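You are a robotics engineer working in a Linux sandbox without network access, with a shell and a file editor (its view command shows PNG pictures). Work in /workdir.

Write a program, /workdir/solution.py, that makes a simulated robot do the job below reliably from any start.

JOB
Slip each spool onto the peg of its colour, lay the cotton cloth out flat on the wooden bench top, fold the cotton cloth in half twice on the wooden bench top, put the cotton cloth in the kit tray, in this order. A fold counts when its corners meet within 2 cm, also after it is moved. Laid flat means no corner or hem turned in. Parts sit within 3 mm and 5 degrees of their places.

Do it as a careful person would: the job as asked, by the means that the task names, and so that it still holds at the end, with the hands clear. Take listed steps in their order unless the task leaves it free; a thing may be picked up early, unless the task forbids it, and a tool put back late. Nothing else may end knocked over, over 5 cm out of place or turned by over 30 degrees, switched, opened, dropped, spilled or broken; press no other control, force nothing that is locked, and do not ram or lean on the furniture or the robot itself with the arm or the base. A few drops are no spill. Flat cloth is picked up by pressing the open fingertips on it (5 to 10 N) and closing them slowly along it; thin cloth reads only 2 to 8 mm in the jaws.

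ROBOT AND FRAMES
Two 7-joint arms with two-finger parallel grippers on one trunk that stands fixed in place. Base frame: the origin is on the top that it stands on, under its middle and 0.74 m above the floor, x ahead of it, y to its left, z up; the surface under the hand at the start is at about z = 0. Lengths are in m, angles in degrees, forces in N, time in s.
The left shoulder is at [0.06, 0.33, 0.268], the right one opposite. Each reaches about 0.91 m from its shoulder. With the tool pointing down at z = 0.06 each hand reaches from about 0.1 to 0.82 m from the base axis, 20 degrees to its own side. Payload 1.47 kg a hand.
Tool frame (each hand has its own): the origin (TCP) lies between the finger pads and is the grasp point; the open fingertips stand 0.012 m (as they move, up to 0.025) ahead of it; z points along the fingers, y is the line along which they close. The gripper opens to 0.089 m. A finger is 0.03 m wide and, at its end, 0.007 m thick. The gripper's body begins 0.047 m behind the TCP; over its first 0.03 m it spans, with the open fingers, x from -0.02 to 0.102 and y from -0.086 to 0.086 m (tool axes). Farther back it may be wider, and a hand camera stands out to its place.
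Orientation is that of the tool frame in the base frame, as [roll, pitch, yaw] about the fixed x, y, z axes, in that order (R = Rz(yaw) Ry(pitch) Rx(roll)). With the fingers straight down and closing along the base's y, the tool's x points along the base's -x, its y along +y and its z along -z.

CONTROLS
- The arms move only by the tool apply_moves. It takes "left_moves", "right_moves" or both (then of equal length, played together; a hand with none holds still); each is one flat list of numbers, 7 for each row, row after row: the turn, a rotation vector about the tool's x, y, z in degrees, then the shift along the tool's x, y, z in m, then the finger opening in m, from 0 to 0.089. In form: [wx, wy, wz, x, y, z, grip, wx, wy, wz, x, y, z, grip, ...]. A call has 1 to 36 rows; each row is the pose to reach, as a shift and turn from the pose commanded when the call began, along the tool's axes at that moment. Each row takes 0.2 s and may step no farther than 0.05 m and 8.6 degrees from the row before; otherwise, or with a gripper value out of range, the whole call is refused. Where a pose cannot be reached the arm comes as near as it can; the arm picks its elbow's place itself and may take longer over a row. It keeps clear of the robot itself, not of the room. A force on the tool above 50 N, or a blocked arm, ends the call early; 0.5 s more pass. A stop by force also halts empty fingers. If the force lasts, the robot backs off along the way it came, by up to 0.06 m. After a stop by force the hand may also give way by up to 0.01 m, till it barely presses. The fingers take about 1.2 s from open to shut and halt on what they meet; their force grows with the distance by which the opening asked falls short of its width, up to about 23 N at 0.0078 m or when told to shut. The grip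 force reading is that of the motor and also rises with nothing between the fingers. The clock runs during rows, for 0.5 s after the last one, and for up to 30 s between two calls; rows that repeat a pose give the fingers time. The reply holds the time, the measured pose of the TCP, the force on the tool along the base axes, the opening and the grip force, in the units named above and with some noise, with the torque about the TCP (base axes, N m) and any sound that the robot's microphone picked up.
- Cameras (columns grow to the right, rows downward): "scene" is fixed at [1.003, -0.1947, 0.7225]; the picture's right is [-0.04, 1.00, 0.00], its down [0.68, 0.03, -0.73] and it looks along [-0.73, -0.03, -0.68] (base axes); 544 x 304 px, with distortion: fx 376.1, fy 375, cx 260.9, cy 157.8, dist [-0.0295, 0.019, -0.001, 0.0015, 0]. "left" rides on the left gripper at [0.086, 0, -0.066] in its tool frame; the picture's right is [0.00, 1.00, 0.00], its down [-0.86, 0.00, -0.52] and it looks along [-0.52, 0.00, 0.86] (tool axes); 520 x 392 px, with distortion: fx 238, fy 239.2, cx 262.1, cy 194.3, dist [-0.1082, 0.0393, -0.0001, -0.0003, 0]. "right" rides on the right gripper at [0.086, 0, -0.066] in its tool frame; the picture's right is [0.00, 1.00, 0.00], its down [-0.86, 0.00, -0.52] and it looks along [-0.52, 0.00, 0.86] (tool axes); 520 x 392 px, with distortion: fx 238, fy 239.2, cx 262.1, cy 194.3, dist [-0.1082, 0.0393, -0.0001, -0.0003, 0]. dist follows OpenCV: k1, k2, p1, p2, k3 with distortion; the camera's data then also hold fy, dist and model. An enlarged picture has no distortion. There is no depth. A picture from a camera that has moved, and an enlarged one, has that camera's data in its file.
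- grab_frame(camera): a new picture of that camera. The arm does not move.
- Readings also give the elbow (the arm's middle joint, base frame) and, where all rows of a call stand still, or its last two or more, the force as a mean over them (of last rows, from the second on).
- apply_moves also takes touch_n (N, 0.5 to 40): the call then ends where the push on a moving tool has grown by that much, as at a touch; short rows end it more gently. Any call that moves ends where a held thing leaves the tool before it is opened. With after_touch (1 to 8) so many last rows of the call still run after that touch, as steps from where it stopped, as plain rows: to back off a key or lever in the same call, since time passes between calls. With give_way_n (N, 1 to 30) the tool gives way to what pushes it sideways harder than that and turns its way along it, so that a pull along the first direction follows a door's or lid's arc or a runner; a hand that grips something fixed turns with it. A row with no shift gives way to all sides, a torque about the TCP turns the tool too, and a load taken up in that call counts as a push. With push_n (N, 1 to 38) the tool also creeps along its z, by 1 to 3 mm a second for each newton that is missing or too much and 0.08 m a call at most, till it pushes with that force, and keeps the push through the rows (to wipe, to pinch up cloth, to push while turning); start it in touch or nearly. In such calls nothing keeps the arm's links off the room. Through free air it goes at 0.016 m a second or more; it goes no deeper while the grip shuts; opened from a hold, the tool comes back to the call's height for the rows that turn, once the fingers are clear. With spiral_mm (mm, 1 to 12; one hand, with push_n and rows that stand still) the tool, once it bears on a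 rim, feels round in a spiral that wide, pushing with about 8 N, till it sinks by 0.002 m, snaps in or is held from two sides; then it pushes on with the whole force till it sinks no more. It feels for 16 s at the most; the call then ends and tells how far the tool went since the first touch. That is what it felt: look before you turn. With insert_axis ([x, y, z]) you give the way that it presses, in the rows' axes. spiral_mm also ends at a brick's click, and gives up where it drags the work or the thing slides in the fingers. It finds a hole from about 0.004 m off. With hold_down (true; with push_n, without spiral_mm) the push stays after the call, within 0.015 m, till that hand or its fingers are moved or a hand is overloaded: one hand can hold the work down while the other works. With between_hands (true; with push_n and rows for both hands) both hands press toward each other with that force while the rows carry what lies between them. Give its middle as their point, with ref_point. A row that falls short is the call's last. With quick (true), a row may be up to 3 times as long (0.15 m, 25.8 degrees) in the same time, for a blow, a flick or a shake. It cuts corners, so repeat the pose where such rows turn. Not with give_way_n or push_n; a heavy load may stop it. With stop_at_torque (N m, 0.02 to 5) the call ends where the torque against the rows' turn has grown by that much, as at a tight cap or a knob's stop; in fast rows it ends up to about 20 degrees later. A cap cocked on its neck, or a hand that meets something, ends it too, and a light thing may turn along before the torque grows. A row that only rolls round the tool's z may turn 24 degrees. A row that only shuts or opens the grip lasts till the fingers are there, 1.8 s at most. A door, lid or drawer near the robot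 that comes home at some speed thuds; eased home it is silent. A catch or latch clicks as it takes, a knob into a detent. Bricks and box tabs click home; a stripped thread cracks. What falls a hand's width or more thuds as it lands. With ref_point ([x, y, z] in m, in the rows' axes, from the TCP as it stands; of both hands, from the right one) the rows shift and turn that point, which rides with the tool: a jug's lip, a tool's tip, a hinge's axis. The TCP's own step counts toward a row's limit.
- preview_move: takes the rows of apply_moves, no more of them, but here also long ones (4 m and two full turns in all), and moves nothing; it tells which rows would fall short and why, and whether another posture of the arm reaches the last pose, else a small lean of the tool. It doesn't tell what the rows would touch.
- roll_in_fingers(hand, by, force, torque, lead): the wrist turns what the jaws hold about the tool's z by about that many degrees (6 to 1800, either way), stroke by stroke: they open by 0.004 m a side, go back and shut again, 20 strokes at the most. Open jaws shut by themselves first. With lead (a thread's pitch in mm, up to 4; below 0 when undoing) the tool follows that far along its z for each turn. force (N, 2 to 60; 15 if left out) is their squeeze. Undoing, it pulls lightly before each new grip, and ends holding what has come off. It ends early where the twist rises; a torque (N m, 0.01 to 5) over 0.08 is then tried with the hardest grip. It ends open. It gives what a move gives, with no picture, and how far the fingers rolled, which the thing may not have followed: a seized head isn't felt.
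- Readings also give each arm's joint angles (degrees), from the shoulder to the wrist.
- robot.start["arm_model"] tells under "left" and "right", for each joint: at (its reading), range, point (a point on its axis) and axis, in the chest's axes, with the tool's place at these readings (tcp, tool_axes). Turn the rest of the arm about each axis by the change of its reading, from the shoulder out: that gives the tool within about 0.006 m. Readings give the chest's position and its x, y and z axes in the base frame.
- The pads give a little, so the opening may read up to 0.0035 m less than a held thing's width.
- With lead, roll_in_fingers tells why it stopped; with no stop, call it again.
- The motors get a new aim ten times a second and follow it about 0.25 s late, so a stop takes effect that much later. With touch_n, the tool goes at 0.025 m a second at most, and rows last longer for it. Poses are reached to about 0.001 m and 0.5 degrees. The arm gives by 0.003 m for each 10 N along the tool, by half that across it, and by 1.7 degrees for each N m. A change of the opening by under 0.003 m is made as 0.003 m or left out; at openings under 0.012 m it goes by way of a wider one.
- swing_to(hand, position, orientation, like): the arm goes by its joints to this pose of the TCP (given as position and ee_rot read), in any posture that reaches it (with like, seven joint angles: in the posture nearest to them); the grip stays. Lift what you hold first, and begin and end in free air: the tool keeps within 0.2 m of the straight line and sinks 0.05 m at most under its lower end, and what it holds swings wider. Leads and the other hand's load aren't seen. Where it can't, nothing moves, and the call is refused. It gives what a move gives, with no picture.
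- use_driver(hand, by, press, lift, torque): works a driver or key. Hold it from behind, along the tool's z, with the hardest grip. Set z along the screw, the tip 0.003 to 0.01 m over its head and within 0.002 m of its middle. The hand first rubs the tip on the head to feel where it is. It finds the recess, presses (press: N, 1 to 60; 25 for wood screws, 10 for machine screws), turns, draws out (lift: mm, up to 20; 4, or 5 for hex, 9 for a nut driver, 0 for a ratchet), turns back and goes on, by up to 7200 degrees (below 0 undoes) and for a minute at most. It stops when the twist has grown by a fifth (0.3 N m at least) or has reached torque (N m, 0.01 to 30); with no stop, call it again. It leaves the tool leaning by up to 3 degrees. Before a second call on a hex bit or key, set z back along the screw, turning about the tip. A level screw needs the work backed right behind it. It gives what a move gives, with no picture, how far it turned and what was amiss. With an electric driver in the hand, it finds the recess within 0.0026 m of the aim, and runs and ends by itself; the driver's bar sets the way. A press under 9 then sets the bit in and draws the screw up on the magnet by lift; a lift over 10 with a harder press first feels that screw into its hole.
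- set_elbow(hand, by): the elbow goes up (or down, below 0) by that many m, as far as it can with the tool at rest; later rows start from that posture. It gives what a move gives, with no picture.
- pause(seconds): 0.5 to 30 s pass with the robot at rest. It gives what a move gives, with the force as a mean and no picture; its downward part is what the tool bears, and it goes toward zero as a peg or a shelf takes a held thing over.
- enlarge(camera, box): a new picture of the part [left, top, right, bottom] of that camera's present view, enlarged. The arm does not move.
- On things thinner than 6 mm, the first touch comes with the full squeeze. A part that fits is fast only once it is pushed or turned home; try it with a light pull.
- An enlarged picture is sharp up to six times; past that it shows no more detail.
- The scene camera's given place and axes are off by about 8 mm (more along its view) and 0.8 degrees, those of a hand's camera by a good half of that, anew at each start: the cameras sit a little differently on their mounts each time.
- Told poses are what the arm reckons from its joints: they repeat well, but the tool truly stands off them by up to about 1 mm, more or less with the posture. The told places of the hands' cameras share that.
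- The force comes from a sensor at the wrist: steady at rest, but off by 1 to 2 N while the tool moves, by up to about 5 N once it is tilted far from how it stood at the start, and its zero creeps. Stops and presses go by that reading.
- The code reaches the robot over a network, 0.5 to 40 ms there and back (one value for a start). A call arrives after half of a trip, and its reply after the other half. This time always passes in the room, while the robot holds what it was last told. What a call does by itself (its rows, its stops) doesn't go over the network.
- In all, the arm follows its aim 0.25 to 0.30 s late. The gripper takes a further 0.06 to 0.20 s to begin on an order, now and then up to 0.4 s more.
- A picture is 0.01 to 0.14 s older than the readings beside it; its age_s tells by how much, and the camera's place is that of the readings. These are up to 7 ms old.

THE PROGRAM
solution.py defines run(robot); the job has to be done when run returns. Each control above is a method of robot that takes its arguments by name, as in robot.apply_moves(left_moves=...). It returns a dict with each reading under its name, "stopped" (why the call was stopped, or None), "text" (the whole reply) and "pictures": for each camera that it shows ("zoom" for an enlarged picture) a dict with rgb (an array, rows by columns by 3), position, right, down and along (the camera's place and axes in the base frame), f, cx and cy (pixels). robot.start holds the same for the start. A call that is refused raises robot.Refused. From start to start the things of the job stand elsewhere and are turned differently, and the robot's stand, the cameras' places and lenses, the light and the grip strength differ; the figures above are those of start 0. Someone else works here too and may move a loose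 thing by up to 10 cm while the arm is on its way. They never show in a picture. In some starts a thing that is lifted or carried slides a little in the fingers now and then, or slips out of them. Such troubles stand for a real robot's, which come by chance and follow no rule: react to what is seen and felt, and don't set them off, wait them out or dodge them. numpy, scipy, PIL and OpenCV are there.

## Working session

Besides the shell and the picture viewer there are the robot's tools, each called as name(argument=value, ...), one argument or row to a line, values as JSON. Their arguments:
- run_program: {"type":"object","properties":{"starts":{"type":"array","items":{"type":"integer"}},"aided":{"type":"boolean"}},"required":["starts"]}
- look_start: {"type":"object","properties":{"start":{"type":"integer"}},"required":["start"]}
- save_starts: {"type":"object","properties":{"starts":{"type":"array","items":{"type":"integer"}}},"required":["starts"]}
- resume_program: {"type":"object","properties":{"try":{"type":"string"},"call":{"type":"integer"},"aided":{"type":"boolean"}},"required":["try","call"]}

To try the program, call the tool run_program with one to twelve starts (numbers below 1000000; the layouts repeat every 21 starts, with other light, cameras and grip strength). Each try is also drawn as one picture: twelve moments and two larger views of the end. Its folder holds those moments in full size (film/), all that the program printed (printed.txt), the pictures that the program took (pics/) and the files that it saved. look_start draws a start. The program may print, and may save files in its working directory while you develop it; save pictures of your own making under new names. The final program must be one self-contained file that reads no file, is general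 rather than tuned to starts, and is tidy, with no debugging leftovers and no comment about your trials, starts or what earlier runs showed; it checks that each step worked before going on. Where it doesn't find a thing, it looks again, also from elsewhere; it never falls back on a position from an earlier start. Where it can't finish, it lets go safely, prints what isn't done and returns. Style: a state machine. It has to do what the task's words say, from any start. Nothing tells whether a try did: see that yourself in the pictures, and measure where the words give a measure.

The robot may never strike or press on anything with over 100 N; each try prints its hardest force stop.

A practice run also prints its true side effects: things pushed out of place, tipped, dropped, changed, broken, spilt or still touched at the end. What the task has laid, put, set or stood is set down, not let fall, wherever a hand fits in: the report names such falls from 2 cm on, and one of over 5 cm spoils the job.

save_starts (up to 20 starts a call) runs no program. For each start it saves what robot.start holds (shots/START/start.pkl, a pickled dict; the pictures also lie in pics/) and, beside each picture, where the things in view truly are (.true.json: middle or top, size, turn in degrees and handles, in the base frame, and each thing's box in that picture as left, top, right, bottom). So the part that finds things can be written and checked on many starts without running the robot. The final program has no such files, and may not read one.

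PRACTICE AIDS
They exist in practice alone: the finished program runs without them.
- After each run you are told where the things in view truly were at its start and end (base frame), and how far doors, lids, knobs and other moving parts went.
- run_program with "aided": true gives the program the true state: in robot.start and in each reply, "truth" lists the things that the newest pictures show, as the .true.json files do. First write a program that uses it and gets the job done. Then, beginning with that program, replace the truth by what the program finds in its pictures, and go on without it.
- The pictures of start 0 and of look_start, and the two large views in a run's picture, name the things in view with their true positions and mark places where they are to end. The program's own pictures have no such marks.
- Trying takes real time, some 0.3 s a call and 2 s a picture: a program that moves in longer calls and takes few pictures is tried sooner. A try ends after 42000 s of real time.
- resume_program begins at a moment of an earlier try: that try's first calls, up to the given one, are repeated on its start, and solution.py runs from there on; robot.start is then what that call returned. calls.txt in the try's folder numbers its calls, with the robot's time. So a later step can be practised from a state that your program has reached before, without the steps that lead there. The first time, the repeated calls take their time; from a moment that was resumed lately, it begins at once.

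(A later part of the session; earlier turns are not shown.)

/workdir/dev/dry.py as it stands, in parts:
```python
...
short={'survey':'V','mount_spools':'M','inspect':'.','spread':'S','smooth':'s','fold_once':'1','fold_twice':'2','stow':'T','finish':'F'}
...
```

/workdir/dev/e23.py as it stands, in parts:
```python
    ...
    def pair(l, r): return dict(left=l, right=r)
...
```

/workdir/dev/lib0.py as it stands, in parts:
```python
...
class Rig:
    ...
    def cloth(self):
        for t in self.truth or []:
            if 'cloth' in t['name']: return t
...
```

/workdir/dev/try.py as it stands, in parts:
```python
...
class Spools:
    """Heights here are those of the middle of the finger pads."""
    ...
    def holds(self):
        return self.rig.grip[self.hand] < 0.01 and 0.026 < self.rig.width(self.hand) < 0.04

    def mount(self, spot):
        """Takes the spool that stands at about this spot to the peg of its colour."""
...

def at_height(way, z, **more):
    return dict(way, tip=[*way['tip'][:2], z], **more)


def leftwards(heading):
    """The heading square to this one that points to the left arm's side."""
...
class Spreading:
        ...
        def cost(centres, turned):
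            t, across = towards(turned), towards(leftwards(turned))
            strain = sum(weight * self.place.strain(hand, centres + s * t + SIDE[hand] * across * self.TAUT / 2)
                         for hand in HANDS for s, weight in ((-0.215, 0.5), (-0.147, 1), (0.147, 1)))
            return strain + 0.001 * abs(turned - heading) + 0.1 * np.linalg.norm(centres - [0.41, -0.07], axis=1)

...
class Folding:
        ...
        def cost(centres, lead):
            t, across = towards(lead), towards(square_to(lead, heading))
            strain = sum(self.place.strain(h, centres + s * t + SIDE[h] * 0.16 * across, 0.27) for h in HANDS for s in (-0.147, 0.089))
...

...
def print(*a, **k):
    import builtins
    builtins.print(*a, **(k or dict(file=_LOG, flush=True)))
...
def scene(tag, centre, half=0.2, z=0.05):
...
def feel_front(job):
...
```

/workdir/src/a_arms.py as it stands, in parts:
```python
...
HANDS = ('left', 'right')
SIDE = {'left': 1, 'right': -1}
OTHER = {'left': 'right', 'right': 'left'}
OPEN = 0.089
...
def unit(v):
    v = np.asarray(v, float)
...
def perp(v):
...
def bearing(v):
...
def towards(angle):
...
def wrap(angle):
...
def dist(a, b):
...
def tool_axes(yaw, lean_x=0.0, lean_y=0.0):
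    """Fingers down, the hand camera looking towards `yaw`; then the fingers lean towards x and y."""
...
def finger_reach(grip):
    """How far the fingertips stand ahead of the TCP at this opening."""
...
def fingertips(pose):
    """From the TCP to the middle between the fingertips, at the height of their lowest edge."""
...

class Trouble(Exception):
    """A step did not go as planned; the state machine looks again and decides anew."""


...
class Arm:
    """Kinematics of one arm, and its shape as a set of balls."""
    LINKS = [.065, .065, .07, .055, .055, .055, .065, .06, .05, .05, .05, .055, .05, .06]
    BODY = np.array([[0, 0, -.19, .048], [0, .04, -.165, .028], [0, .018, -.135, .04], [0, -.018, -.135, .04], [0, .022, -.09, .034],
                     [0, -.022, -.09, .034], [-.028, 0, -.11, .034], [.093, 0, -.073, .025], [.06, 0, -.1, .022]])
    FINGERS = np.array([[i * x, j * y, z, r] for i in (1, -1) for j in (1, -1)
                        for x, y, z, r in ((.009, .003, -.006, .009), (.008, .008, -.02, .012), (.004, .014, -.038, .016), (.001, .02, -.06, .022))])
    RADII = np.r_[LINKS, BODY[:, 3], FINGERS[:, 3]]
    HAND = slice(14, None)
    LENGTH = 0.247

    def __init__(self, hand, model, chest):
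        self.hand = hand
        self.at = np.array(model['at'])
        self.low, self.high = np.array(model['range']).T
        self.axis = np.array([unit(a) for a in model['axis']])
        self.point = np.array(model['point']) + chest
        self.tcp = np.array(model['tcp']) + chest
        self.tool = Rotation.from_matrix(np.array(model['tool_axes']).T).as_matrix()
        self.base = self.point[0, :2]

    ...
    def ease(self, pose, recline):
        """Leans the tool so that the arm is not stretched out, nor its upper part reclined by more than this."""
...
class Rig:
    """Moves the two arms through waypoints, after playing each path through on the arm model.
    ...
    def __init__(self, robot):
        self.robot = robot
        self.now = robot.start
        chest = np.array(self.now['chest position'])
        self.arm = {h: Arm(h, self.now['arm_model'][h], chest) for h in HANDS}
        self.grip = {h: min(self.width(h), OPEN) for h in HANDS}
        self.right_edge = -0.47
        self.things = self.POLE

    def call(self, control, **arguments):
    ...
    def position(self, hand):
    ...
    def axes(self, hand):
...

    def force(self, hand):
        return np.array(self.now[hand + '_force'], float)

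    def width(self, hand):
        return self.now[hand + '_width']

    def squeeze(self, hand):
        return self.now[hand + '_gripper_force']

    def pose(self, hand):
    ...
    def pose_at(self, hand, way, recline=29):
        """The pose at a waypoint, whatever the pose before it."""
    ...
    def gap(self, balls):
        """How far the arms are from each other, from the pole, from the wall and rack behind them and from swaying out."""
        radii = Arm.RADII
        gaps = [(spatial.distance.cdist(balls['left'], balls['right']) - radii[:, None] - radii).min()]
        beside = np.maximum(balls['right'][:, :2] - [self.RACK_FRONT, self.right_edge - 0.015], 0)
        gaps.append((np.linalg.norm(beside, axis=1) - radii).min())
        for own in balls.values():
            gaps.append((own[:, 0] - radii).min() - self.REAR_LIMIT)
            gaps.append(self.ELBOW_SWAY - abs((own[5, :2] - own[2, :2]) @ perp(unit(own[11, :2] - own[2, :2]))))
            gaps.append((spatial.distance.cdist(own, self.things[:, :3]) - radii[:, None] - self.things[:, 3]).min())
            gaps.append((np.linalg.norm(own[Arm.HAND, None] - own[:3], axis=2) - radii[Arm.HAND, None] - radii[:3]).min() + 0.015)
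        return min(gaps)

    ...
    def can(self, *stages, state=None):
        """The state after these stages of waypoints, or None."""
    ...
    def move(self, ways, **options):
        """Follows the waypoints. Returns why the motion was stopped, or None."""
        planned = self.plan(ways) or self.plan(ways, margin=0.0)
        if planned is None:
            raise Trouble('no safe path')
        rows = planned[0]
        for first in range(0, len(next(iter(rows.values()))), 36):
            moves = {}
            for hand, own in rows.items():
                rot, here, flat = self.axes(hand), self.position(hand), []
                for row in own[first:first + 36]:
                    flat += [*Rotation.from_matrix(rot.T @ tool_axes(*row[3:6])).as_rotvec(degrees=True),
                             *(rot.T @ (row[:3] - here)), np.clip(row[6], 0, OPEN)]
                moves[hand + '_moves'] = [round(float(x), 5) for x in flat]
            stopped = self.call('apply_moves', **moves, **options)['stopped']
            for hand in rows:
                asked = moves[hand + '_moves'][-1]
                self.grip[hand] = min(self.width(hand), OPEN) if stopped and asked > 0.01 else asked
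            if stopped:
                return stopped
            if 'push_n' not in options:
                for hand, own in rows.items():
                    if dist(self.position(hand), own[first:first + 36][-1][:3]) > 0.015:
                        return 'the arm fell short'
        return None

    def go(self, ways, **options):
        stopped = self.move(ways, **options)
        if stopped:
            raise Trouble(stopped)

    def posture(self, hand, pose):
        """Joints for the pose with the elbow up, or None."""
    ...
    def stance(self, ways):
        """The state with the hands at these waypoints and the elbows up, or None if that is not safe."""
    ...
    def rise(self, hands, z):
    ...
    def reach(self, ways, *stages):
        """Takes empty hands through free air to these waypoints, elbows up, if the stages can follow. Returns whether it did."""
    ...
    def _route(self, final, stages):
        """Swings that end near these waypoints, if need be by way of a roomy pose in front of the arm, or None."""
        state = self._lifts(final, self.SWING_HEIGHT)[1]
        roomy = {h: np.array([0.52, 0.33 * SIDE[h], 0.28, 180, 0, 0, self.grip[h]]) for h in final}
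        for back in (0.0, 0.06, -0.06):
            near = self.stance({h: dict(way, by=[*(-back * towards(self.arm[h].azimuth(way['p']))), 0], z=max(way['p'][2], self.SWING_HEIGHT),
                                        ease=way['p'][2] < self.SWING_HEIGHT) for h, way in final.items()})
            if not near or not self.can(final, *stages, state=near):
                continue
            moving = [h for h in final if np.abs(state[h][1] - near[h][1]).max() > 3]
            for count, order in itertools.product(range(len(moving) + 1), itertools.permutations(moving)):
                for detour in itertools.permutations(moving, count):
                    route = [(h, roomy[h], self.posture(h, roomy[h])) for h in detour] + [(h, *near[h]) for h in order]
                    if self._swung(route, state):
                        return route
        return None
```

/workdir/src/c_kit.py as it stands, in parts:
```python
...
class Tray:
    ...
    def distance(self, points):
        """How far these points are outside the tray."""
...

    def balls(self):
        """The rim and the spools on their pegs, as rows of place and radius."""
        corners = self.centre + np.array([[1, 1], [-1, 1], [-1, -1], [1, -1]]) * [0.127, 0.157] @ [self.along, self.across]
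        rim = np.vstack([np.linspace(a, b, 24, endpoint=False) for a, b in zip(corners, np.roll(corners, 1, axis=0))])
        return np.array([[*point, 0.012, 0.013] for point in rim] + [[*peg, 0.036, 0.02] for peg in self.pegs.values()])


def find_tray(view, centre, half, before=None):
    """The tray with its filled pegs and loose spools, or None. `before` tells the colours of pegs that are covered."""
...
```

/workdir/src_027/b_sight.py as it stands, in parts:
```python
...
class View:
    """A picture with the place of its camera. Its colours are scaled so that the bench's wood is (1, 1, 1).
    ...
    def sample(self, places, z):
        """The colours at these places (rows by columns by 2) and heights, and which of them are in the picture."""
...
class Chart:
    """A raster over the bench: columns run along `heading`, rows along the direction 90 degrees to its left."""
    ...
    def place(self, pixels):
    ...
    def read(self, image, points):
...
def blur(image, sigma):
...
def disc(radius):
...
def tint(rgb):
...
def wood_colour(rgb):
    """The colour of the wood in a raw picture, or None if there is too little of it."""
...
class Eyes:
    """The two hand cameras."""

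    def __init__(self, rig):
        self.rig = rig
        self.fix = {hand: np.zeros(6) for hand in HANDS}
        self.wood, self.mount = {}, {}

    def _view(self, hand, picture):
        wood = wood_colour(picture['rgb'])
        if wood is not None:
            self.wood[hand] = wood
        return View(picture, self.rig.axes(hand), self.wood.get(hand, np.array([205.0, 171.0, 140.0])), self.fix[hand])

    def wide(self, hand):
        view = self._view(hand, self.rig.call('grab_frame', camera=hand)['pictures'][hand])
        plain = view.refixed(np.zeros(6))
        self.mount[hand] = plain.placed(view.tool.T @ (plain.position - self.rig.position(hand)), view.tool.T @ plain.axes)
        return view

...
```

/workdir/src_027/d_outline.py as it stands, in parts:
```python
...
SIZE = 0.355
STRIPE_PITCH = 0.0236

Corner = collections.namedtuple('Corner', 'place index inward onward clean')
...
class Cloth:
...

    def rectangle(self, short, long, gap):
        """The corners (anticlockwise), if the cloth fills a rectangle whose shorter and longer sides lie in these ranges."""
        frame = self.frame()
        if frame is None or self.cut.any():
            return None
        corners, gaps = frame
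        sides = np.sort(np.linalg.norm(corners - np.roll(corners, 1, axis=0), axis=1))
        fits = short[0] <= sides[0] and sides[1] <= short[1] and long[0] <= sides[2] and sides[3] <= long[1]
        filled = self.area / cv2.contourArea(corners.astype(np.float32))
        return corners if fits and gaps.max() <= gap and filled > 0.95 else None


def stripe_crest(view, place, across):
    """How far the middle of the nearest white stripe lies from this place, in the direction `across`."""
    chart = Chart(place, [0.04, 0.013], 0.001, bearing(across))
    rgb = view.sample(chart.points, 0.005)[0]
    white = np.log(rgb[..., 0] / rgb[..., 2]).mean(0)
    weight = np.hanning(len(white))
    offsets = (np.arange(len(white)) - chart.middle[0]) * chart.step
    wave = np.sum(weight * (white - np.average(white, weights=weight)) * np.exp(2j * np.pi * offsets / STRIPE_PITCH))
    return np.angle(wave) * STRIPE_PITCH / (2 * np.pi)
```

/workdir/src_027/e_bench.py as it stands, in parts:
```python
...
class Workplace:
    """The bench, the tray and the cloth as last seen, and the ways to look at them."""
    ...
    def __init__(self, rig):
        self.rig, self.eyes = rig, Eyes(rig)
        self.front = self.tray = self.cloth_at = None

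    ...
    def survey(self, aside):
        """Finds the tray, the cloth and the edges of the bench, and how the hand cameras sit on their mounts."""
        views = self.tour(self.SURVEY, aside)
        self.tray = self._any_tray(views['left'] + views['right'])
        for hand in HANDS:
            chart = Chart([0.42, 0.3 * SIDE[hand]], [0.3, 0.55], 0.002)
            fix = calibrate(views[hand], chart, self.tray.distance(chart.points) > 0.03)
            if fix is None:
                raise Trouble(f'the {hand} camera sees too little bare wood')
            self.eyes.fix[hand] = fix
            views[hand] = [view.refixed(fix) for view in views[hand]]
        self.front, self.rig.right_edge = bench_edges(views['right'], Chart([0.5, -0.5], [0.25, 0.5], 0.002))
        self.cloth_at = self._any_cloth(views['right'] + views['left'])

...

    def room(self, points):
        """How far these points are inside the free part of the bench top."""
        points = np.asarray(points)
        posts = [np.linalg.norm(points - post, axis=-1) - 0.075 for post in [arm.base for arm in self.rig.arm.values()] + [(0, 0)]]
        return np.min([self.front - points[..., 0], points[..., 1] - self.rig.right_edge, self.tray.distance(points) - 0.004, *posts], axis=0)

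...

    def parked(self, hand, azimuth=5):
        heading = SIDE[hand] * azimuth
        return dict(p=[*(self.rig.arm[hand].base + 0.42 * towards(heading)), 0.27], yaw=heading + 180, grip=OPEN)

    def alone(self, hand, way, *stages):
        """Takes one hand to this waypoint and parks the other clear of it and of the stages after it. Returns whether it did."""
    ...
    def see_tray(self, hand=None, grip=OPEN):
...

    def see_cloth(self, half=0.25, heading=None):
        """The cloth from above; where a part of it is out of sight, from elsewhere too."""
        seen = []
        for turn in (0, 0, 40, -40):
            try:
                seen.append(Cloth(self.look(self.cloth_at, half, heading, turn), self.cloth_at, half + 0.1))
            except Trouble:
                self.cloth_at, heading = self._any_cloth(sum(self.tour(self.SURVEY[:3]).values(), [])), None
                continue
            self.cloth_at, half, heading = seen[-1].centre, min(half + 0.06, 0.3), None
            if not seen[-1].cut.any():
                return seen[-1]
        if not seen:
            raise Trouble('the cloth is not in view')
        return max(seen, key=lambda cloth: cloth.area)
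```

```bash
cd /workdir; python3 - <<'E'
import re
p='src/a_arms.py'; s=open(p).read()
s=s.replace("""        self.low, self.high = np.array(model['range']).T
""","""        self.low, self.high = np.array(model['range']).T
        self.high[5] = min(self.high[5], self.WRIST_FOLD)
""")
s=s.replace("""    HAND = slice(14, None)
    LENGTH = 0.247
""","""    HAND, PALM = slice(14, None), slice(14, 23)
    LENGTH = 0.247
    WRIST_FOLD = 120
""")
s=s.replace("""        self.right_edge = -0.47
""","""        self.front, self.right_edge = 0.75, -0.47
""")
s=s.replace('''"""How far the arms are from each other, from the pole, from the wall and rack behind them and from swaying out."""''',
'''"""How far the arms are from each other, from the bench and what stands on it, from the wall and rack behind, and from swaying out."""''')
s=s.replace("""            gaps.append((own[:, 0] - radii).min() - self.REAR_LIMIT)
""","""            gaps.append((own[:, 0] - radii).min() - self.REAR_LIMIT)
            gaps.append((np.linalg.norm(np.maximum(own[Arm.PALM, ::2] - [self.front, 0], 0), axis=1) - radii[Arm.PALM]).min())
""")
old=s[s.index("        rows = planned[0]\n"):s.index("    def go(self")]
new='''        rows = {hand: np.array(own) for hand, own in planned[0].items()}
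        while any(map(len, rows.values())):
            stopped, done = self._send({hand: own[:36] for hand, own in rows.items()}, options), 36
            if stopped and 'left the tool' in stopped and not any(self.empty(hand) for hand in rows):
                done = 1 + sum(np.linalg.norm(own[:36, :3] - self.position(hand), axis=1) for hand, own in rows.items()).argmin()
                rows = {hand: np.insert(own, done, own[done - 1], axis=0) for hand, own in rows.items()} if patience else {}
                patience -= 1
            elif stopped:
                return stopped
            rows = {hand: own[done:] for hand, own in rows.items()}
        return None

    def _send(self, rows, options):
        moves = {}
        for hand, own in rows.items():
            rot, here, flat = self.axes(hand), self.position(hand), []
            for row in own:
                flat += [*Rotation.from_matrix(rot.T @ tool_axes(*row[3:6])).as_rotvec(degrees=True),
                         *(rot.T @ (row[:3] - here)), np.clip(row[6], 0, OPEN)]
            moves[hand + '_moves'] = [round(float(x), 5) for x in flat]
        stopped = self.call('apply_moves', **moves, **options)['stopped']
        for hand, own in rows.items():
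            self.grip[hand] = min(self.width(hand), OPEN) if stopped and own[-1][6] > 0.01 else own[-1][6]
        if not stopped and 'push_n' not in options and any(dist(self.position(hand), own[-1][:3]) > 0.015 for hand, own in rows.items()):
            return 'the arm fell short'
        return stopped

'''
new='''        rows, alarms = {hand: np.array(own) for hand, own in planned[0].items()}, 0
        while any(map(len, rows.values())):
            stopped, done = self._send({hand: own[:36] for hand, own in rows.items()}, options), 36
            if stopped:
                alarms += 1
                if 'left the tool' not in stopped or alarms > 3 or any(map(self.empty, rows)):
                    return stopped
                done = sum(np.linalg.norm(own[:36, :3] - self.position(hand), axis=1) for hand, own in rows.items()).argmin()
            rows = {hand: own[done:] for hand, own in rows.items()}
        return None
'''+new[new.index("\n    def _send"):]
s=s.replace(old,new)
s=s.replace('''        """Follows the waypoints. Returns why the motion was stopped, or None."""''','''        """Follows the waypoints, going on if a thing reported lost is still held. Returns why the motion was stopped, or None."""''')
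s=s.replace('''    def squeeze(self, hand):
        return self.now[hand + '_gripper_force']
''','''    def empty(self, hand):
        """Whether the fingers are shut on nothing."""
        return self.grip[hand] < 0.004 and self.width(hand) < 0.001
''')
s=s.replace('''    def force(self, hand):
        return np.array(self.now[hand + '_force'], float)

''','')
s=s.replace('''            moving = [h for h in final if np.abs(state[h][1] - near[h][1]).max() > 3]
''','''            moving = [h for h in final if np.abs(state[h][1] - near[h][1]).max() > 3]
            moving.sort(key=lambda h: -dist(near[h][0][:2], self.arm[OTHER[h]].base))
''')
open(p,'w').write(s)

p='src/b_sight.py'; s=open(p).read()
s=s.replace('''    """The two hand cameras."""''','''    """The two hand cameras and the fixed one."""''')
s=s.replace('''    def wide(self, hand):
''','''    def scene(self):
        picture = self.rig.call('grab_frame', camera='scene')['pictures']['scene']
        wood = wood_colour(picture['rgb'])
        return View(picture, np.eye(3), self.WOOD if wood is None else wood)

    def wide(self, hand):
''')
s=s.replace("self.wood.get(hand, np.array([205.0, 171.0, 140.0]))","self.wood.get(hand, self.WOOD)")
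s=s.replace('''    """The two hand cameras and the fixed one."""
''','''    """The two hand cameras and the fixed one."""
    WOOD = np.array([205.0, 171.0, 140.0])
''')
open(p,'w').write(s)

p='src/c_kit.py'; s=open(p).read()
s=s.replace('''    def balls(self):''','''    def holds(self, points):
        """Whether all of these points are in the large compartment."""
        return np.abs((points - self.bay) @ np.array([self.along, self.across]).T).max() < 0.13

    def balls(self):''')
open(p,'w').write(s)

p='src/d_outline.py'; s=open(p).read()
s=s[:s.index("\n\ndef stripe_crest")]
s=s.replace("STRIPE_PITCH = 0.0236\n","")
old=s[s.index("    def rectangle(self"):]
new='''    def rectangle(self, short, long, fault):
        """The corners (anticlockwise), if the outline keeps within `fault` of a rectangle whose sides lie in these ranges."""
        frame = self.frame()
        if frame is None or self.cut.any():
            return None
        corners, gaps = frame
        sides = np.roll(corners, 1, axis=0) - corners
        lengths = np.sort(np.linalg.norm(sides, axis=1))
        fits = short[0] <= lengths[0] and lengths[1] <= short[1] and long[0] <= lengths[2] and lengths[3] <= long[1]
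        astray = np.min([np.abs((self.outline - corner) @ perp(unit(side))) for corner, side in zip(corners, sides)], axis=0)
        return corners if fits and max(gaps.max(), astray.max()) <= fault else None


def hanging_share(view, left, right):
    """How much of the cloth shows in the upright plane below these two fingertips."""
    places = np.linspace(left[:2] + [0, 0.03], right[:2] - [0, 0.03], 130)
    heights = np.arange(left[2], 0.0, -0.003)
    rgb = view.sample(np.broadcast_to(places, (len(heights), *places.shape)), heights[:, None])[0]
    red, blue = np.moveaxis(tint(blur(rgb, 1.5)), -1, 0)
    return np.sum((blue - red > 0.5) & (red < -0.12)) * 0.003 * dist(*places[:2]) / (SIZE * (SIZE - 0.03))
'''
s=s.replace(old,new)
open(p,'w').write(s)

p='src/e_bench.py'; s=open(p).read()
s=s.replace("self.front = self.tray = self.cloth_at = None","self.tray = self.cloth_at = None")
s=s.replace("self.front, self.rig.right_edge = bench_edges","self.rig.front, self.rig.right_edge = bench_edges")
old=s[s.index("    def room(self"):s.index("    def parked(")]
new='''    def feel_front(self):
        """Finds the front edge of the bench exactly, by touching it lightly with shut fingers."""
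        rig = self.rig
        above = dict(tip=[rig.front + 0.04, -0.3, 0.06], yaw=180, lean=(6, 0), grip=0.0)
        down = {'right': at_height(above, -0.015, step=0.006)}
        if not self.alone('right', above, down):
            raise Trouble('the front edge is out of reach')
        rig.go(down, touch_n=4)
        touched = rig.move({'right': dict(by=[-0.05, 0, 0], step=0.004)}, touch_n=3)
        x, _, z = rig.position('right')
        rig.go({'right': [dict(by=[0.02, 0, 0]), dict(z=0.1)]})
        felt = x - z * np.tan(np.radians(6)) - 0.0185
        if not touched or abs(felt - rig.front) > 0.012:
            rig.front = (rig.front + felt) / 2
            raise Trouble('the front edge is not where it was seen')
        rig.front = felt

    def room(self, points):
        """How far these points are from the tray, the robot's feet and the right edge of the bench."""
        posts = [np.linalg.norm(points - post, axis=-1) - 0.075 for post in [arm.base for arm in self.rig.arm.values()] + [(0, 0)]]
        return np.min([points[..., 1] - self.rig.right_edge, self.tray.distance(points), *posts], axis=0)

    def lanes(self, depth, half, wanted=-0.06):
        """Values of y at which the bench is free for `half` to each side and for `depth` from its front edge, the best first."""
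        lane = Chart([self.rig.front - depth / 2, 0], [depth / 2, half], 0.01).points
        rooms = {y: self.room(lane + [0, y]).min() for y in np.arange(-0.6, 0.1, 0.015)}
        free = [y for y, room in rooms.items() if room > 0.004]
        if not free:
            raise Trouble('there is no room for the cloth on the bench')
        return sorted(free, key=lambda y: abs(y - wanted) + 2 * max(0.035 - rooms[y], 0))

    def strain(self, hand, point, near, far):
        """How far this point is outside the ring in which the hand works easily."""
        radius = dist(point, self.rig.arm[hand].base)
        return max(near - radius, 0) + max(radius - far, 0)

'''
s=s.replace(old,new)
s=s.replace('''    def see_cloth(self''','''    def mind_tray(self):
        """Keeps the hands clear of the tray and its spools, wherever the parked left hand now sees them."""
        view = self.eyes.wide('left')
        self.tray = find_tray(view, self.tray.centre, 0.3, self.tray) or self.tray
        self.rig.things = np.vstack([Rig.POLE, self.tray.balls()])

    def see_cloth(self''')
open(p,'w').write(s)
p='src/a_arms.py'; s=open(p).read()
s=s.replace('''class Trouble(Exception):''','''def at_height(way, z, **more):
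    return dict(way, tip=[*way['tip'][:2], z], **more)


class Trouble(Exception):''')
open(p,'w').write(s)
E
cat > src/g_cloth.py <<'E'


# ---------------------------------------------------------------- laying the cloth flat

def abreast(middle, heading, span, z, yaws, **more):
    """Waypoints for both hands, `span` apart along `heading` (from right to left); yaws count from that heading."""
    return {h: dict(p=[*(middle + SIDE[h] * towards(heading) * span / 2), z], yaw=heading + yaws[h], **more) for h in HANDS}


def in_turn(*steps):
    return {hand: [step[hand] for step in steps] for hand in steps[0]}


def both(*ways):
    return {hand: list(ways) for hand in HANDS}


class Fingers:
    """Pinching cloth up from the bench, sliding it along under pressed fingertips, and letting go of it."""
    JAWS = 0.05
    ONE_LAYER = 0.0014

    def __init__(self, rig, place):
        self.rig, self.place = rig, place

    def grips(self, hand, spot, closing, jaws=JAWS):
        """The ways to stand the open fingers on this spot, closing along this heading, each with its cost."""
        found, azimuth = [], self.rig.arm[hand].azimuth(spot)
        for yaw, lean in itertools.product((closing + 90, closing - 90), (0, 12, -12, 24, -24)):
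            way = dict(tip=[*(spot + 0.008 * np.sign(lean) * towards(yaw)), 0.008], yaw=yaw, lean=lean * towards(yaw), grip=jaws)
            pose = self.rig.pose_at(hand, way)
            if self.rig.posture(hand, pose) is not None:
                found.append((abs(lean) / 12 + abs(wrap(yaw - azimuth - 180)) / 200, way))
        return sorted(found, key=lambda grip: grip[0])

    def stances(self, grips):
        """The safe ways to use one of these grips for each hand at once, the cheapest for each set of yaws."""
        found = {}
        for picks in sorted(itertools.product(*grips.values()), key=lambda picks: sum(cost for cost, _ in picks)):
            ways = {hand: way for hand, (_, way) in zip(grips, picks)}
            yaws = tuple(way['yaw'] for way in ways.values())
            state = yaws not in found and self.rig.stance(self.hover(ways))
            if state and self.rig.can(self.descent(ways), state=state):
                found[yaws] = ways
        return list(found.values())

    @staticmethod
    def hover(ways):
        return {hand: at_height(way, 0.075, ease=True) for hand, way in ways.items()}

    @staticmethod
    def descent(ways):
        return {hand: [at_height(way, way['tip'][2] + 0.014), way] for hand, way in ways.items()}

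    def pinch(self, ways, deeper):
        """From above these waypoints, pinches the cloth up. A hand that stays empty tries again, shifted by `deeper`."""
        rig = self.rig
        for _ in range(3):
            rig.go(self.descent(ways))
            rig.move({h: [dict(rows=5), dict(grip=0.0)] for h in ways}, push_n=7)
            if any(rig.width(h) > 0.018 for h in ways):
                rig.move({h: [dict(rows=2, grip=rig.width(h) * (rig.width(h) > 0.018)), dict(grip=0.0)] for h in ways}, push_n=7)
            rig.move({h: dict(by=[0, 0, 0.014], grip=0.0, rows=2) for h in ways})
            ways = {h: dict(way, tip=np.add(way['tip'], [*deeper[h], 0]), grip=way['grip'] + 0.006)
                    for h, way in ways.items() if rig.width(h) < self.ONE_LAYER}
            if not ways:
                return
            rig.move({h: [dict(grip=way['grip']), at_height(way, 0.03)] for h, way in ways.items()})
        raise Trouble('the fingers did not get hold of the cloth')

    def carry(self, ways):
        self.rig.go(ways)
        if any(map(self.rig.empty, ways)):
            raise Trouble('the cloth slipped out of the fingers')

    def slide(self, ways, paths):
        """Presses the fingertips on the cloth at these waypoints and takes it along the paths. Returns whether they could."""
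        rig, hover = self.rig, self.hover(ways)
        paths = {hand: [dict(rows=5), *path, dict(rows=2)] for hand, path in paths.items()}
        off = {hand: [dict(by=[0, 0, 0.02]), dict(z=0.11, ease=True)] for hand in ways}
        stages = self.descent(ways), paths, off
        if not (rig.reach(hover, *stages) if len(ways) == 2 else self.place.alone(*hover.popitem(), *stages)):
            return False
        rig.go(stages[0])
        rig.go(paths, push_n=5)
        rig.go(off)
        return True

    def let_go(self, home):
        """Lowers whatever cloth is still held onto the bench, opens the fingers and lifts the hands off."""
        rig = self.rig
        shut = [hand for hand in HANDS if rig.grip[hand] < 0.004]
        if shut:
            middle = np.mean([rig.position(hand) for hand in shut], axis=0)
            for share in (1, 0.5, 0) if middle[2] > 0.12 else ():
                ways = {h: [dict(by=[*(share * (home - middle[:2])), 0], ease=True), dict(z=0.08, ease=True)] for h in shut}
                if rig.can(ways):
                    rig.move(ways)
                    break
            ways = {h: dict(z=0.036, step=0.005, ease=True) for h in shut}
            if rig.can(ways):
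                rig.move(ways, touch_n=5)
            rig.move({hand: dict(grip=0.02, rows=2) for hand in shut})
            ways = {h: dict(by=-0.04 * rig.axes(h)[:, 2]) for h in shut}
            if rig.can(ways):
                rig.move(ways)
        rig.rise(HANDS, 0.12)


class Spreading:
    """Hangs the cloth from the corners of a hem and draws it onto the bench till that hem is past the front edge.

    Let go there, the hem falls open by its own weight; then the cloth is slid back onto the bench.
    """
    TAUT = 0.327
    DEPTH = SIZE + 0.014

    def __init__(self, rig, place, fingers):
        self.rig, self.place, self.fingers = rig, place, fingers
        self.overhang = 0.0
        self.laid = False

    def lanes(self):
        return self.place.lanes(self.DEPTH, SIZE / 2)

    def home(self):
        return np.array([self.rig.front - self.DEPTH / 2, self.lanes()[0]])

    @staticmethod
    def spot(corner, first):
        """Where to pinch the first or second corner of a hem, and the heading from there out over the hem."""
        bisector, turn = bearing(corner.inward + corner.onward), 45 if first else -45
        inset = 0.014 if corner.clean > 0.4 else 0.022
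        return corner.place + inset * towards(bisector - turn) + (Fingers.JAWS / 2 + 0.005) * towards(bisector + turn), bisector + turn + 180

    def spread(self, cloth, two_handed):
        """Lays the cloth by its likeliest hem; if both hands cannot get at that, draws one corner nearer."""
        def worth(hem):
            return hem[0] + 0.2 * self.laid * perp(unit(hem[2].place - hem[1].place))[0]

        hems = sorted(cloth.hems(), key=worth, reverse=True)
        for hem in hems[:3 * two_handed]:
            if worth(hem) > worth(hems[0]) - 0.5 and any(self.lay_by(*share) for share in self.shares(*hem[1:])):
                return
        home, pulls = self.home(), []
        if hems:
            ends = self.shares(*hems[0][1:])[0][1]
            for hand in sorted(HANDS, key=lambda h: -self.awkward(h, ends[h][0].place)):
                pulls.append((*ends[hand], home + [-0.02, 0.14 * SIDE[hand]]))
        pulls += [(corner, True, home) for corner in sorted(cloth.corners(), key=lambda corner: -corner.clean)]
        if not any(self.draw(*pull) for pull in pulls):
            raise Trouble('no corner of the cloth is in reach')

    def awkward(self, hand, place):
        return self.place.strain(hand, place, 0.26, 0.6) + self.place.strain(OTHER[hand], place, 0.28, np.inf)

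    @staticmethod
    def shares(a, b):
        """The ways to share out the corners of a hem between the hands, each with the heading that the hem then faces."""
        leftwards = unit(b.place - a.place)[1]
        return ([(0, dict(left=(b, False), right=(a, True)))] * int(leftwards > -0.35)
                + [(180, dict(left=(a, True), right=(b, False)))] * int(leftwards < 0.35))

    def lay_by(self, facing, ends):
        rig, fingers = self.rig, self.fingers
        spots = {hand: self.spot(*ends[hand]) for hand in HANDS}
        span = dist(spots['left'][0], spots['right'][0])
        if span < 0.16:
            return False
        span = np.clip(span, 0.19, 0.29)
        stances = fingers.stances({hand: fingers.grips(hand, *spots[hand]) for hand in HANDS})
        stretch = {'left': dict(by=[0, 0.345 - span, 0], ease=True)}
        off = both(dict(grip=0.03, rows=3), dict(by=[0.012, 0, 0.035], step=0.015), dict(z=0.11, ease=True))
        for lane, ways in itertools.product(self.lanes()[:6], stances):
            yaws = {h: ways[h]['yaw'] + facing - spots[h][1] - 90 for h in HANDS}
            middle = np.array([rig.front - 0.27, lane + (span - self.TAUT) / 2])
            hang = in_turn({h: dict(z=0.1, grip=0.0, ease=True) for h in HANDS}, abreast(middle, 90, span, 0.375, yaws, ease=True))
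            if rig.reach(fingers.hover(ways), fingers.descent(ways), hang, stretch, self.lay_path(lane, yaws, self.TAUT, 0.06), off):
                break
        else:
            return False
        fingers.pinch(ways, {h: 0.005 * unit(corner.inward + corner.onward) for h, (corner, _) in ends.items()})
        fingers.carry(hang)
        for force in (1.2, 2.5):
            if span < 0.3:
                rig.move({'left': dict(by=[0, 0.345 - span, 0], ease=True)}, touch_n=force)
                span = dist(rig.position('left'), rig.position('right'))
        shown = hanging_share(self.place.eyes.scene(), *(rig.position(h) + fingertips(rig.pose(h)) for h in HANDS))
        beyond = np.clip(0.06 - 0.33 * (0.9 - shown), -0.03, 0.06)
        fingers.carry(self.lay_path(lane, yaws, span - 0.003, beyond))
        rig.move(off)
        self.place.cloth_at, self.overhang, self.laid = np.array([rig.front - 0.15, lane]), beyond + 0.05, True
        return True

    def lay_path(self, lane, yaws, span, beyond):
        """From the hang down onto the bench, till the fingertips are this far beyond its front edge."""
        def at(x, z, lean, **more):
            return abreast(np.array([x, lane]), 90, span, z, yaws, lean=(lean, 0), ease=True, **more)

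        end = self.rig.front + beyond - 0.009
        start = max(end - 0.345, 0.275)
        return in_turn(at(start, 0.365, 0, step=0.025), at(start, 0.365, 0, rows=6), at(start + 0.02, 0.335, 0, step=0.02),
                       at(start + 0.07, 0.305, 0, step=0.025), at(end - 0.03, 0.075, 22, step=0.035), at(end, 0.032, 22, step=0.015))

    def draw(self, corner, first, target):
        """Draws a corner towards the target with one hand."""
        rig, fingers = self.rig, self.fingers
        inward = unit(corner.inward + corner.onward)
        spots = [self.spot(corner, first), self.spot(corner, not first), (corner.place + 0.03 * inward, bearing(inward) + 90)]
        t = unit(target - corner.place)
        end = corner.place + t * np.clip(0.6 * dist(target, corner.place), 0.1, 0.28)
        turn = np.clip(wrap(bearing(t) - bearing(-inward)), -50, 50)
        options = [(cost + 0.5 * rank, hand, way) for rank, spot in enumerate(spots) for hand in HANDS for cost, way in fingers.grips(hand, *spot)]
        for (_, hand, way), share in itertools.product(sorted(options, key=lambda option: option[0]), (1, 0)):
            yaw = way['yaw'] + share * turn
            path = {hand: [dict(z=0.07, grip=0.0, step=0.02, ease=True),
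                           dict(p=[*(end - 0.04 * t), 0.07], yaw=yaw, lean=(0, 0), step=0.025, ease=True),
                           dict(p=[*end, 0.031], step=0.02, ease=True)]}
            if self.place.alone(hand, fingers.hover({hand: way})[hand], fingers.descent({hand: way}), path):
                fingers.pinch({hand: way}, {hand: 0.005 * inward})
                rig.go(path)
                rig.move({hand: [dict(grip=0.025, rows=2), dict(z=0.11, ease=True)]})
                self.place.cloth_at, self.laid = (self.place.cloth_at + end) / 2, False
                return True
        return False

    def haul(self, cloth):
        """Slides a cloth that hangs over the front edge back onto the bench, by its rear corners."""
        rig, chart = self.rig, cloth.chart
        corners = {h: cloth.outline[np.argmax(cloth.outline @ [-1, SIDE[h]])] for h in HANDS}
        shift = np.clip(np.mean([corner[0] for corner in corners.values()]) - rig.front + self.DEPTH, 0.015, max(self.overhang + 0.02, 0.03))
        askew = corners['left'][0] - corners['right'][0]
        askew *= abs(askew) < 0.04
        for inset, turn in itertools.product((0.025, 0.045), (0, 60, -60)):
            inner = chart.points[cv2.erode(cloth.mask, disc(inset / chart.step)) > 0]
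            ways, paths = {}, {}
            for h in HANDS if len(inner) else ():
                spot, by = inner[np.argmax(inner @ [-1, SIDE[h]])], [-shift - 0.43 * SIDE[h] * askew, 0.002 * SIDE[h]]
                yaw = rig.arm[h].azimuth(spot) + 180 + SIDE[h] * turn
                leans = [rig.arm[h].ease(np.array([*place, 0.03, yaw, 0, 0, 0]), 21)[4:6] for place in (spot, spot + by)]
                ways[h] = dict(tip=[*spot, 0.008], yaw=yaw, lean=max(leans, key=np.linalg.norm), grip=0.012)
                paths[h] = [dict(by=[*by, 0], step=0.008)]
            if ways and any(self.fingers.slide({h: ways[h] for h in hands}, {h: paths[h] for h in hands})
                            for hands in [HANDS] + [[h] for h in HANDS] * (inset > 0.03 and turn < 0)):
                self.place.cloth_at, self.overhang = self.place.cloth_at - [shift / 2, 0], 0.0
                return
        raise Trouble('the rear of the cloth is out of reach')
E
cat > src/h_folds.py <<'E'


# ---------------------------------------------------------------- folding and stowing

def ends_of(corners):
    """The rear and the front corners of a rectangle, each as a dict by hand."""
    pairs = min((np.roll(corners, k, axis=0) for k in range(4)), key=lambda c: unit(c[0] + c[1] - c[2] - c[3])[0]).reshape(2, 2, 2)
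    return [dict(zip(('right', 'left'), sorted(pair, key=lambda corner: corner[1]))) for pair in pairs]


def middle_of(pair):
    return (pair['left'] + pair['right']) / 2


def sideways(tips, z, heading=90, tilt=52, roll=0, toe=0, **more):
    """Waypoints for tilted hands that point at each other, `heading` running from the right one to the left one.

    Without roll, one finger of each lies above the other, and the cameras are on the side where the held cloth trails.
    """
    ways = {}
    for h in HANDS:
        yaw, lean = heading - 90 - SIDE[h] * (roll + toe), tilt * towards(heading - 90 - SIDE[h] * (90 + toe))
        ways[h] = dict(p=[*tips[h], z] - finger_reach(0) * tool_axes(yaw, *lean)[:, 2], yaw=yaw, lean=lean, **more)
    return ways


class Brink:
    """Layers of cloth stay in register if they are clamped by their faces, so their end is slid out over the bench's front edge."""
    STICK_OUT = 0.025
    FINGER_LINE = 0.021
    DEEP = 0.022
    TOE = 6

    def __init__(self, rig, place, fingers):
        self.rig, self.place, self.fingers = rig, place, fingers

    def stick_out(self, corner):
        """How far a corner sticks out; drooping, it looks shorter from above."""
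        seen = corner[0] - self.rig.front
        return seen + 0.2 * max(seen, 0)

    def ready(self, corners):
        return all(0.019 < self.stick_out(corner) < 0.034 for corner in ends_of(corners)[1].values())

    def ideal(self, lane, length):
        """The rear and front corners of a cloth folded to this length, with its end sticking out."""
        x = self.rig.front + self.STICK_OUT
        return [{h: np.array([x - back, lane + SIDE[h] * SIZE / 4]) for h in HANDS} for back in (length, 0.004)]

    def bring(self, corners):
        """Slides the folded cloth till its front end sticks out evenly."""
        rear, front = ends_of(corners)
        end = middle_of(front)
        run = unit(end - middle_of(rear) + dist(end, middle_of(rear)) * perp(unit(front['right'] - front['left'])))
        out, inset = self.stick_out(end), max(0.065, self.stick_out(end) + 0.035)
        spot = end - inset * run
        shift = self.STICK_OUT - out + inset * (run[0] - 1)
        for hand, yaw in itertools.product(HANDS[::-1], (180, 90, 270)):
            way = dict(tip=[*spot, 0.012], yaw=yaw + bearing(run), lean=(0, 0), grip=OPEN)
            if self.fingers.slide({hand: way}, {hand: [dict(by=[shift, 0, 0], yaw=yaw, step=0.006, rows=4)]}):
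                self.place.cloth_at = self.place.cloth_at + [shift, 0]
                return
        raise Trouble('the end of the cloth is out of reach')

    def tips(self, front):
        return {h: np.array([self.rig.front + self.FINGER_LINE, front[h][1] - SIDE[h] * self.DEEP]) for h in HANDS}

    def stages(self, front):
        """The waypoints for clamping these corners: hover, slip the fingers over them, shut."""
        def at(out, aside, z, grip, **more):
            return sideways({h: tip + [out, SIDE[h] * aside] for h, tip in self.tips(front).items()}, z, toe=self.TOE, grip=grip, **more)

        enter = in_turn(at(0.015, 0.035, -0.005, 0.07), at(0, 0.03, -0.005, 0.07, step=0.01), at(0, 0, -0.005, 0.07, step=0.012))
        return at(0.03, 0.05, 0.073, 0.07), enter, in_turn(at(0, 0, 0.003, 0.03, rows=5), at(0, 0, 0.003, 0.0))

    def clamp(self, front, *stages):
        """Clamps these corners, if the stages can follow. Returns whether it did."""
        rig = self.rig
        hover, enter, shut = self.stages(front)
        if not rig.reach(hover, enter, shut, *stages):
            return False
        try:
            rig.go(enter)
            self.fingers.carry(shut)
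        except Trouble:
            rig.move(in_turn({h: dict(grip=0.07) for h in HANDS}, {h: enter[h][0] for h in HANDS}, hover))
            raise
        return True

    def allows(self, front, *stages):
        hover, *more = self.stages(front)
        state = self.rig.stance(hover)
        return bool(state and self.rig.can(*more, *stages, state=state))

    @staticmethod
    def release(heading, grip):
        """Opens the fingers and draws the lower ones out from under the cloth."""
        return {h: [dict(grip=grip), dict(by=[*(0.035 * SIDE[h] * towards(heading)), 0.013], step=0.01), dict(by=[0, 0, 0.07])] for h in HANDS}


class Folding:
    """The two folds."""
    DRAW_DOWN = [(0.235, 0.195, 0), (0.145, 0.168, 0), (0.085, 0.125, 3), (0.015, 0.048, 10), (0, 0.028, 10)]
    TURN_OVER = [(0.06, 0.02), (0.2, 0.065), (0.35, 0.114), (0.5, 0.162), (0.56, 0.162), (0.7, 0.117), (0.82, 0.079), (0.94, 0.04), (1, 0.017)]

    def __init__(self, rig, place, fingers, brink):
        self.rig, self.place, self.fingers, self.brink = rig, place, fingers, brink

    def first(self, corners):
        """Pinches the cloth up along its middle line and draws the hanging halves onto the bench, to lie square to its front edge."""
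        rig, fingers = self.rig, self.fingers
        middles = (corners + np.roll(corners, 1, axis=0)) / 2
        lines = sorted(((middles[k], middles[k - 2]) for k in range(4)), key=lambda ends: (ends[0] - ends[1])[0])
        lanes = list(itertools.islice(filter(self.workable, self.place.lanes(SIZE + 0.012, SIZE / 4 + 0.01)), 3))
        off = both(dict(grip=0.02), dict(by=[0, 0.035, 0.008], rows=3), dict(z=0.12, lean=(0, 0), ease=True))
        for left, right in lines[:3]:
            across, middle, span = unit(left - right), (left + right) / 2, dist(left, right) - 0.032
            heading = bearing(across) % 360
            stances = fingers.stances({h: fingers.grips(h, middle + SIDE[h] * across * span / 2, heading + 90, 0.045) for h in HANDS})
            for lane, ways in itertools.product(lanes, stances):
                centre = np.array([rig.front - 0.012 - SIZE / 2, lane])
                lift, lay = self.draw_down(middle, heading, span - 0.003, {h: ways[h]['yaw'] - heading for h in HANDS}, centre)
                if rig.reach(fingers.hover(ways), fingers.descent(ways), lift, lay, off):
                    fingers.pinch(ways, {h: -0.004 * SIDE[h] * across for h in HANDS})
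                    fingers.carry(lift)
                    fingers.carry(lay)
                    rig.move(off)
                    self.place.cloth_at = centre
                    return
        raise Trouble('there is no way to make the first fold')

    def draw_down(self, middle, heading, span, yaws, centre):
        """One stage that lifts the middle line and turns it square to the front edge, and one that lays the halves down to the left."""
        def at(to_go):
            return centre + [0, SIZE / 4 - 0.01 - to_go]

        start, top = at(self.DRAW_DOWN[0][0]), self.DRAW_DOWN[0][1] + 0.015
        lift = [abreast(middle + (start - middle) * share ** 2, heading + (180 - heading) * share, span, top, yaws, grip=0.0, step=0.028, ease=True)
                for share in np.linspace(0, 1, 2 + int(abs(180 - heading) / 15))]
        lay = [abreast(at(to_go), 180, span, z, yaws, lean=(0, -lean), step=0.022, ease=True, rows=1 if k else 5)
               for k, (to_go, z, lean) in enumerate(self.DRAW_DOWN)]
        return in_turn(*lift), in_turn(*lay)

    def workable(self, lane):
        """Whether the second fold can be made in this lane, even if the cloth lies a little off."""
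        ends = (self.brink.ideal(lane + off, SIZE) for off in (-0.012, 0.012))
        return all(any(self.brink.allows(front, *stages) for stages in self.turn_overs(rear, front)) for rear, front in ends)

    def turn_overs(self, rear, front):
        """Ways to turn the clamped end over onto the rear end and let go of it."""
        brink = self.brink
        first = brink.tips(front)
        last = {h: rear[h] + [brink.stick_out(front[h]) - brink.FINGER_LINE + 0.001, -SIDE[h] * (brink.DEEP + 0.003)] for h in HANDS}
        for tilt in (48, 42, 36):
            path = [sideways({h: first[h] + k * (last[h] - first[h]) for h in HANDS}, z, tilt=52 + 12 * np.sin(np.pi * k) + (tilt - 52) * k,
                             roll=180 * k, toe=brink.TOE * (1 - k), grip=0.0, step=0.018) for k, z in self.TURN_OVER]
            yield in_turn(*path), brink.release(90, 0.012)

    def second(self, corners):
        rear, front = ends_of(corners)
        for path, release in self.turn_overs(rear, front):
            if self.brink.clamp(front, path, release):
                self.fingers.carry(path)
                self.rig.move(release)
                self.place.cloth_at = middle_of(rear) + [SIZE / 4, 0]
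                return
        raise Trouble('there is no way to make the second fold')


class Stowing:
    """Turns the folded cloth so that its open end sticks out, clamps all layers there, and lays it in the tray."""
    LAY = [(0.205, 0.245), (0.205, 0.187), (0.15, 0.166), (0.08, 0.11), (0.02, 0.052), (0, 0.025)]

    def __init__(self, rig, place, fingers, brink):
        self.rig, self.place, self.fingers, self.brink = rig, place, fingers, brink

    def workable(self, lane):
        front = self.brink.ideal(lane, SIZE / 2)[1]
        return any(self.brink.allows(front, *stages) for stages in self.journeys(front))

    def turn_round(self, corners):
        rig, centre = self.rig, corners.mean(0)
        rear, front = ends_of(corners)
        askew = bearing(middle_of(front) - middle_of(rear))
        end = rig.front + self.brink.STICK_OUT - dist(middle_of(front), middle_of(rear)) / 2
        for lane in filter(self.workable, self.place.lanes(0.29, 0.13, centre[1])[:12]):
            pivot = np.array([rig.front - 0.155, lane])
            for hand, sense in itertools.product(HANDS[::-1], (1, -1)):
                yaw = 90 * round(rig.arm[hand].azimuth(pivot) / 90) + 180 - 90 * sense
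                way = dict(tip=[*centre, 0.014], yaw=yaw + askew, lean=(0, 0), grip=OPEN)
                path = [dict(by=[*(pivot - centre), 0], yaw=yaw, step=0.009), *(dict(yaw=yaw + sense * turn, rows=10) for turn in (60, 120, 180)),
                        dict(by=[end - pivot[0], 0, 0], step=0.008)]
                if self.fingers.slide({hand: way}, {hand: path}):
                    self.place.cloth_at = np.array([end, lane])
                    return
        raise Trouble('there is no way to turn the folded cloth round')

    def journeys(self, front):
        """Ways to carry the clamped cloth to the tray, lay it in the large compartment and let go of it."""
        brink, tray = self.brink, self.place.tray
        first = brink.tips(front)
        middle, span = middle_of(first), dist(*first.values()) - 0.003
        square = (bearing(tray.along) - 45) % 90 + 45

        def at(place, z, heading, **more):
            return sideways({h: place + SIDE[h] * towards(heading) * span / 2 for h in HANDS}, z, heading, grip=0.0, **more)

        headings = [(abs(askew) / 8 + abs(axis + askew - 90) / 40, axis + askew) for axis in (square - 90, square, square + 90) for askew in (0, 8, -8, 16, -16)]
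        for (_, heading), tilt, roll in itertools.product(sorted(headings)[:7], (46, 38), (0, 180)):
            lead = towards(heading - 90 + roll)
            end, top = tray.bay + (SIZE / 4 + 0.005) * lead, middle - [0.15, 0]
            start = end - self.LAY[0][0] * lead
            lift = [at(middle - [0.01, 0], 0.02, 90, roll=8, toe=brink.TOE, step=0.015), at(middle - [0.08, 0], 0.11, 90, roll=50, step=0.02),
                    at(top, 0.19, 90, roll=90, step=0.02), at(top, self.LAY[0][1], 90, roll=90, step=0.02)]
            over = [at(top + k * (start - top), self.LAY[0][1], 90 + k * (heading - 90), roll=90, step=0.022) for k in (0.33, 0.67, 1)]
            lay = [at(end - to_go * lead, z, heading, roll=roll + (90 - roll) * to_go / self.LAY[0][0], tilt=tilt + (52 - tilt) * to_go / self.LAY[0][0],
                      step=0.016, rows=1 if k else 6) for k, (to_go, z) in enumerate(self.LAY)]
            yield in_turn(*lift, *over), in_turn(*lay), brink.release(heading, 0.018)

    def stow(self, corners):
        front = ends_of(corners)[1]
        for journey, lay, release in self.journeys(front):
            if self.brink.clamp(front, journey, lay, release):
                self.fingers.carry(journey)
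                self.place.cloth_at = self.place.tray.bay
                self.fingers.carry(lay)
                self.rig.move(release)
                return
        raise Trouble('there is no way to carry the cloth to the tray')
E
cat > src/i_job.py <<'E'


# ---------------------------------------------------------------- the state machine

class Job:
    """Each state is a method that does one step and returns the name of the next state."""
    LIMITS = dict(survey=3, mount_spools=8, feel_edge=3, inspect=90, spread=20, haul=20, fold_once=6, bring_out=14, fold_twice=6,
                  turn_round=5, stow=5, finish=2)
    SHAPES = [((0.343, 0.38), (0.343, 0.38), 0.009), ((0.165, 0.186), (0.34, 0.372), 0.014), ((0.16, 0.19), (0.16, 0.192), 0.016)]

    def __init__(self, robot):
        self.rig = Rig(robot)
        self.place = Workplace(self.rig)
        self.fingers = Fingers(self.rig, self.place)
        self.spreading, self.brink = (part(self.rig, self.place, self.fingers) for part in (Spreading, Brink))
        self.folding, self.stowing = (part(self.rig, self.place, self.fingers, self.brink) for part in (Folding, Stowing))
        self.visits = collections.Counter()
        self.cloth = self.corners = None
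        self.folds, self.turned, self.failures = 0, False, 0
        self.done = dict.fromkeys(('spools on their pegs', 'cloth folded twice', 'cloth in the tray'), False)

    def survey(self):
        self.place.survey(aside=0.03 * (self.visits['survey'] - 1))
        return 'mount_spools'

    def mount_spools(self):
        self.place.see_tray()
        tray = self.place.tray
        self.done['spools on their pegs'] = len(tray.filled) == len(tray.pegs)
        if self.done['spools on their pegs']:
            return 'feel_edge'
        if not tray.loose:
            raise Trouble('a spool is missing')
        spools = Spools(self.rig, self.place)
        while tray.loose:
            spools.mount(tray.loose.pop(0))
        return 'mount_spools'

    def feel_edge(self):
        self.place.feel_front()
        return 'inspect'

    def inspect(self):
        """Looks at the cloth, checks the step before and picks the next one."""
        self.cloth = self.place.see_cloth((0.25, 0.24, 0.17)[self.folds], 0 if self.spreading.laid else None)
        self.place.mind_tray()
        self.corners = self.cloth.rectangle(*self.SHAPES[self.folds])
        if self.corners is None or self.failures >= 3:
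            self.folds, self.corners = 0, None
        self.done['cloth folded twice'] = self.folds == 2
        self.done['cloth in the tray'] = self.place.tray.holds(self.cloth.outline)
        if self.folds == 0:
            if self.cloth.outline[:, 0].max() > self.rig.front - 0.003 and self.failures < 2:
                return 'haul'
            return 'spread' if self.corners is None else 'fold_once'
        if self.folds == 2 and self.done['cloth in the tray']:
            return 'finish'
        if self.folds == 2 and not self.turned:
            return 'turn_round'
        if not self.brink.ready(self.corners):
            return 'bring_out'
        return 'fold_twice' if self.folds == 1 else 'stow'

    def spread(self):
        self.spreading.spread(self.cloth, two_handed=self.failures % 2 == 0)

    def haul(self):
        self.spreading.haul(self.cloth)

    def fold_once(self):
        self.folding.first(self.corners)
        self.folds = 1

    def bring_out(self):
        self.brink.bring(self.corners)

    def fold_twice(self):
        self.folding.second(self.corners)
        self.folds, self.turned = 2, False

    def turn_round(self):
        self.stowing.turn_round(self.corners)
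        self.turned = True

    def stow(self):
        self.stowing.stow(self.corners)

    def finish(self):
        self.rig.reach({hand: self.place.parked(hand) for hand in HANDS})
        return 'end'

    def recover(self, state):
        """Lets go of what is held, and returns the state to go on with."""
        early = state in ('survey', 'mount_spools', 'feel_edge')
        with contextlib.suppress(Trouble):
            if early:
                self.rig.rise(HANDS, 0.13)
            else:
                self.failures += 1
                self.fingers.let_go(self.spreading.home())
        return state if early or state == 'finish' else 'inspect'

    def run(self):
        state = 'survey'
        while self.visits[state] < self.LIMITS.get(state, 0):
            self.visits[state] += 1
            try:
                state = getattr(self, state)()
                if state is None:
                    state, self.failures = 'inspect', 0
            except Trouble as trouble:
                print(f'{state}: {trouble}')
                state = self.recover(state)
        missing = [part for part, done in self.done.items() if not done]
        print('Not done: ' + ', '.join(missing) if missing else 'The job is done.')


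def run(robot):
    Job(robot).run()
E
cat dev/dry.py dev/dryall.sh
```

```text
import os; os.environ['OMP_NUM_THREADS']=os.environ['OPENBLAS_NUM_THREADS']='1'
import sys,time; sys.path.insert(0,'/workdir/dev')
from fake import *
cv2.setNumThreads(1)
n=int(sys.argv[1]); ns=load(n,'/workdir/dev/try.py'); f=Fake(n,ns); t=time.time(); ns['run'](f); L=open('log.txt').read().splitlines()
short={'survey':'V','mount_spools':'M','inspect':'.','spread':'S','smooth':'s','fold_once':'1','fold_twice':'2','stow':'T','finish':'F'}
print(n,''.join(short[l.split()[1]] if l.startswith('STATE') else '!' if l.startswith('TROUBLE') else 'd' if l.startswith('DRAW (True') else '' for l in L),'sim',f.r['time_s'],'cpu',round(time.time()-t),L[-1],*[l[:330] for l in L if l.startswith('TROUBLE')][:1])
#!/bin/bash
cd /workdir; echo ${@:-$(seq 0 20)} | tr ' ' '\n' | xargs -P 2 -I{} sh -c 'python3 dev/dry.py {} 2>&1 | tail -3' | sort -n
```

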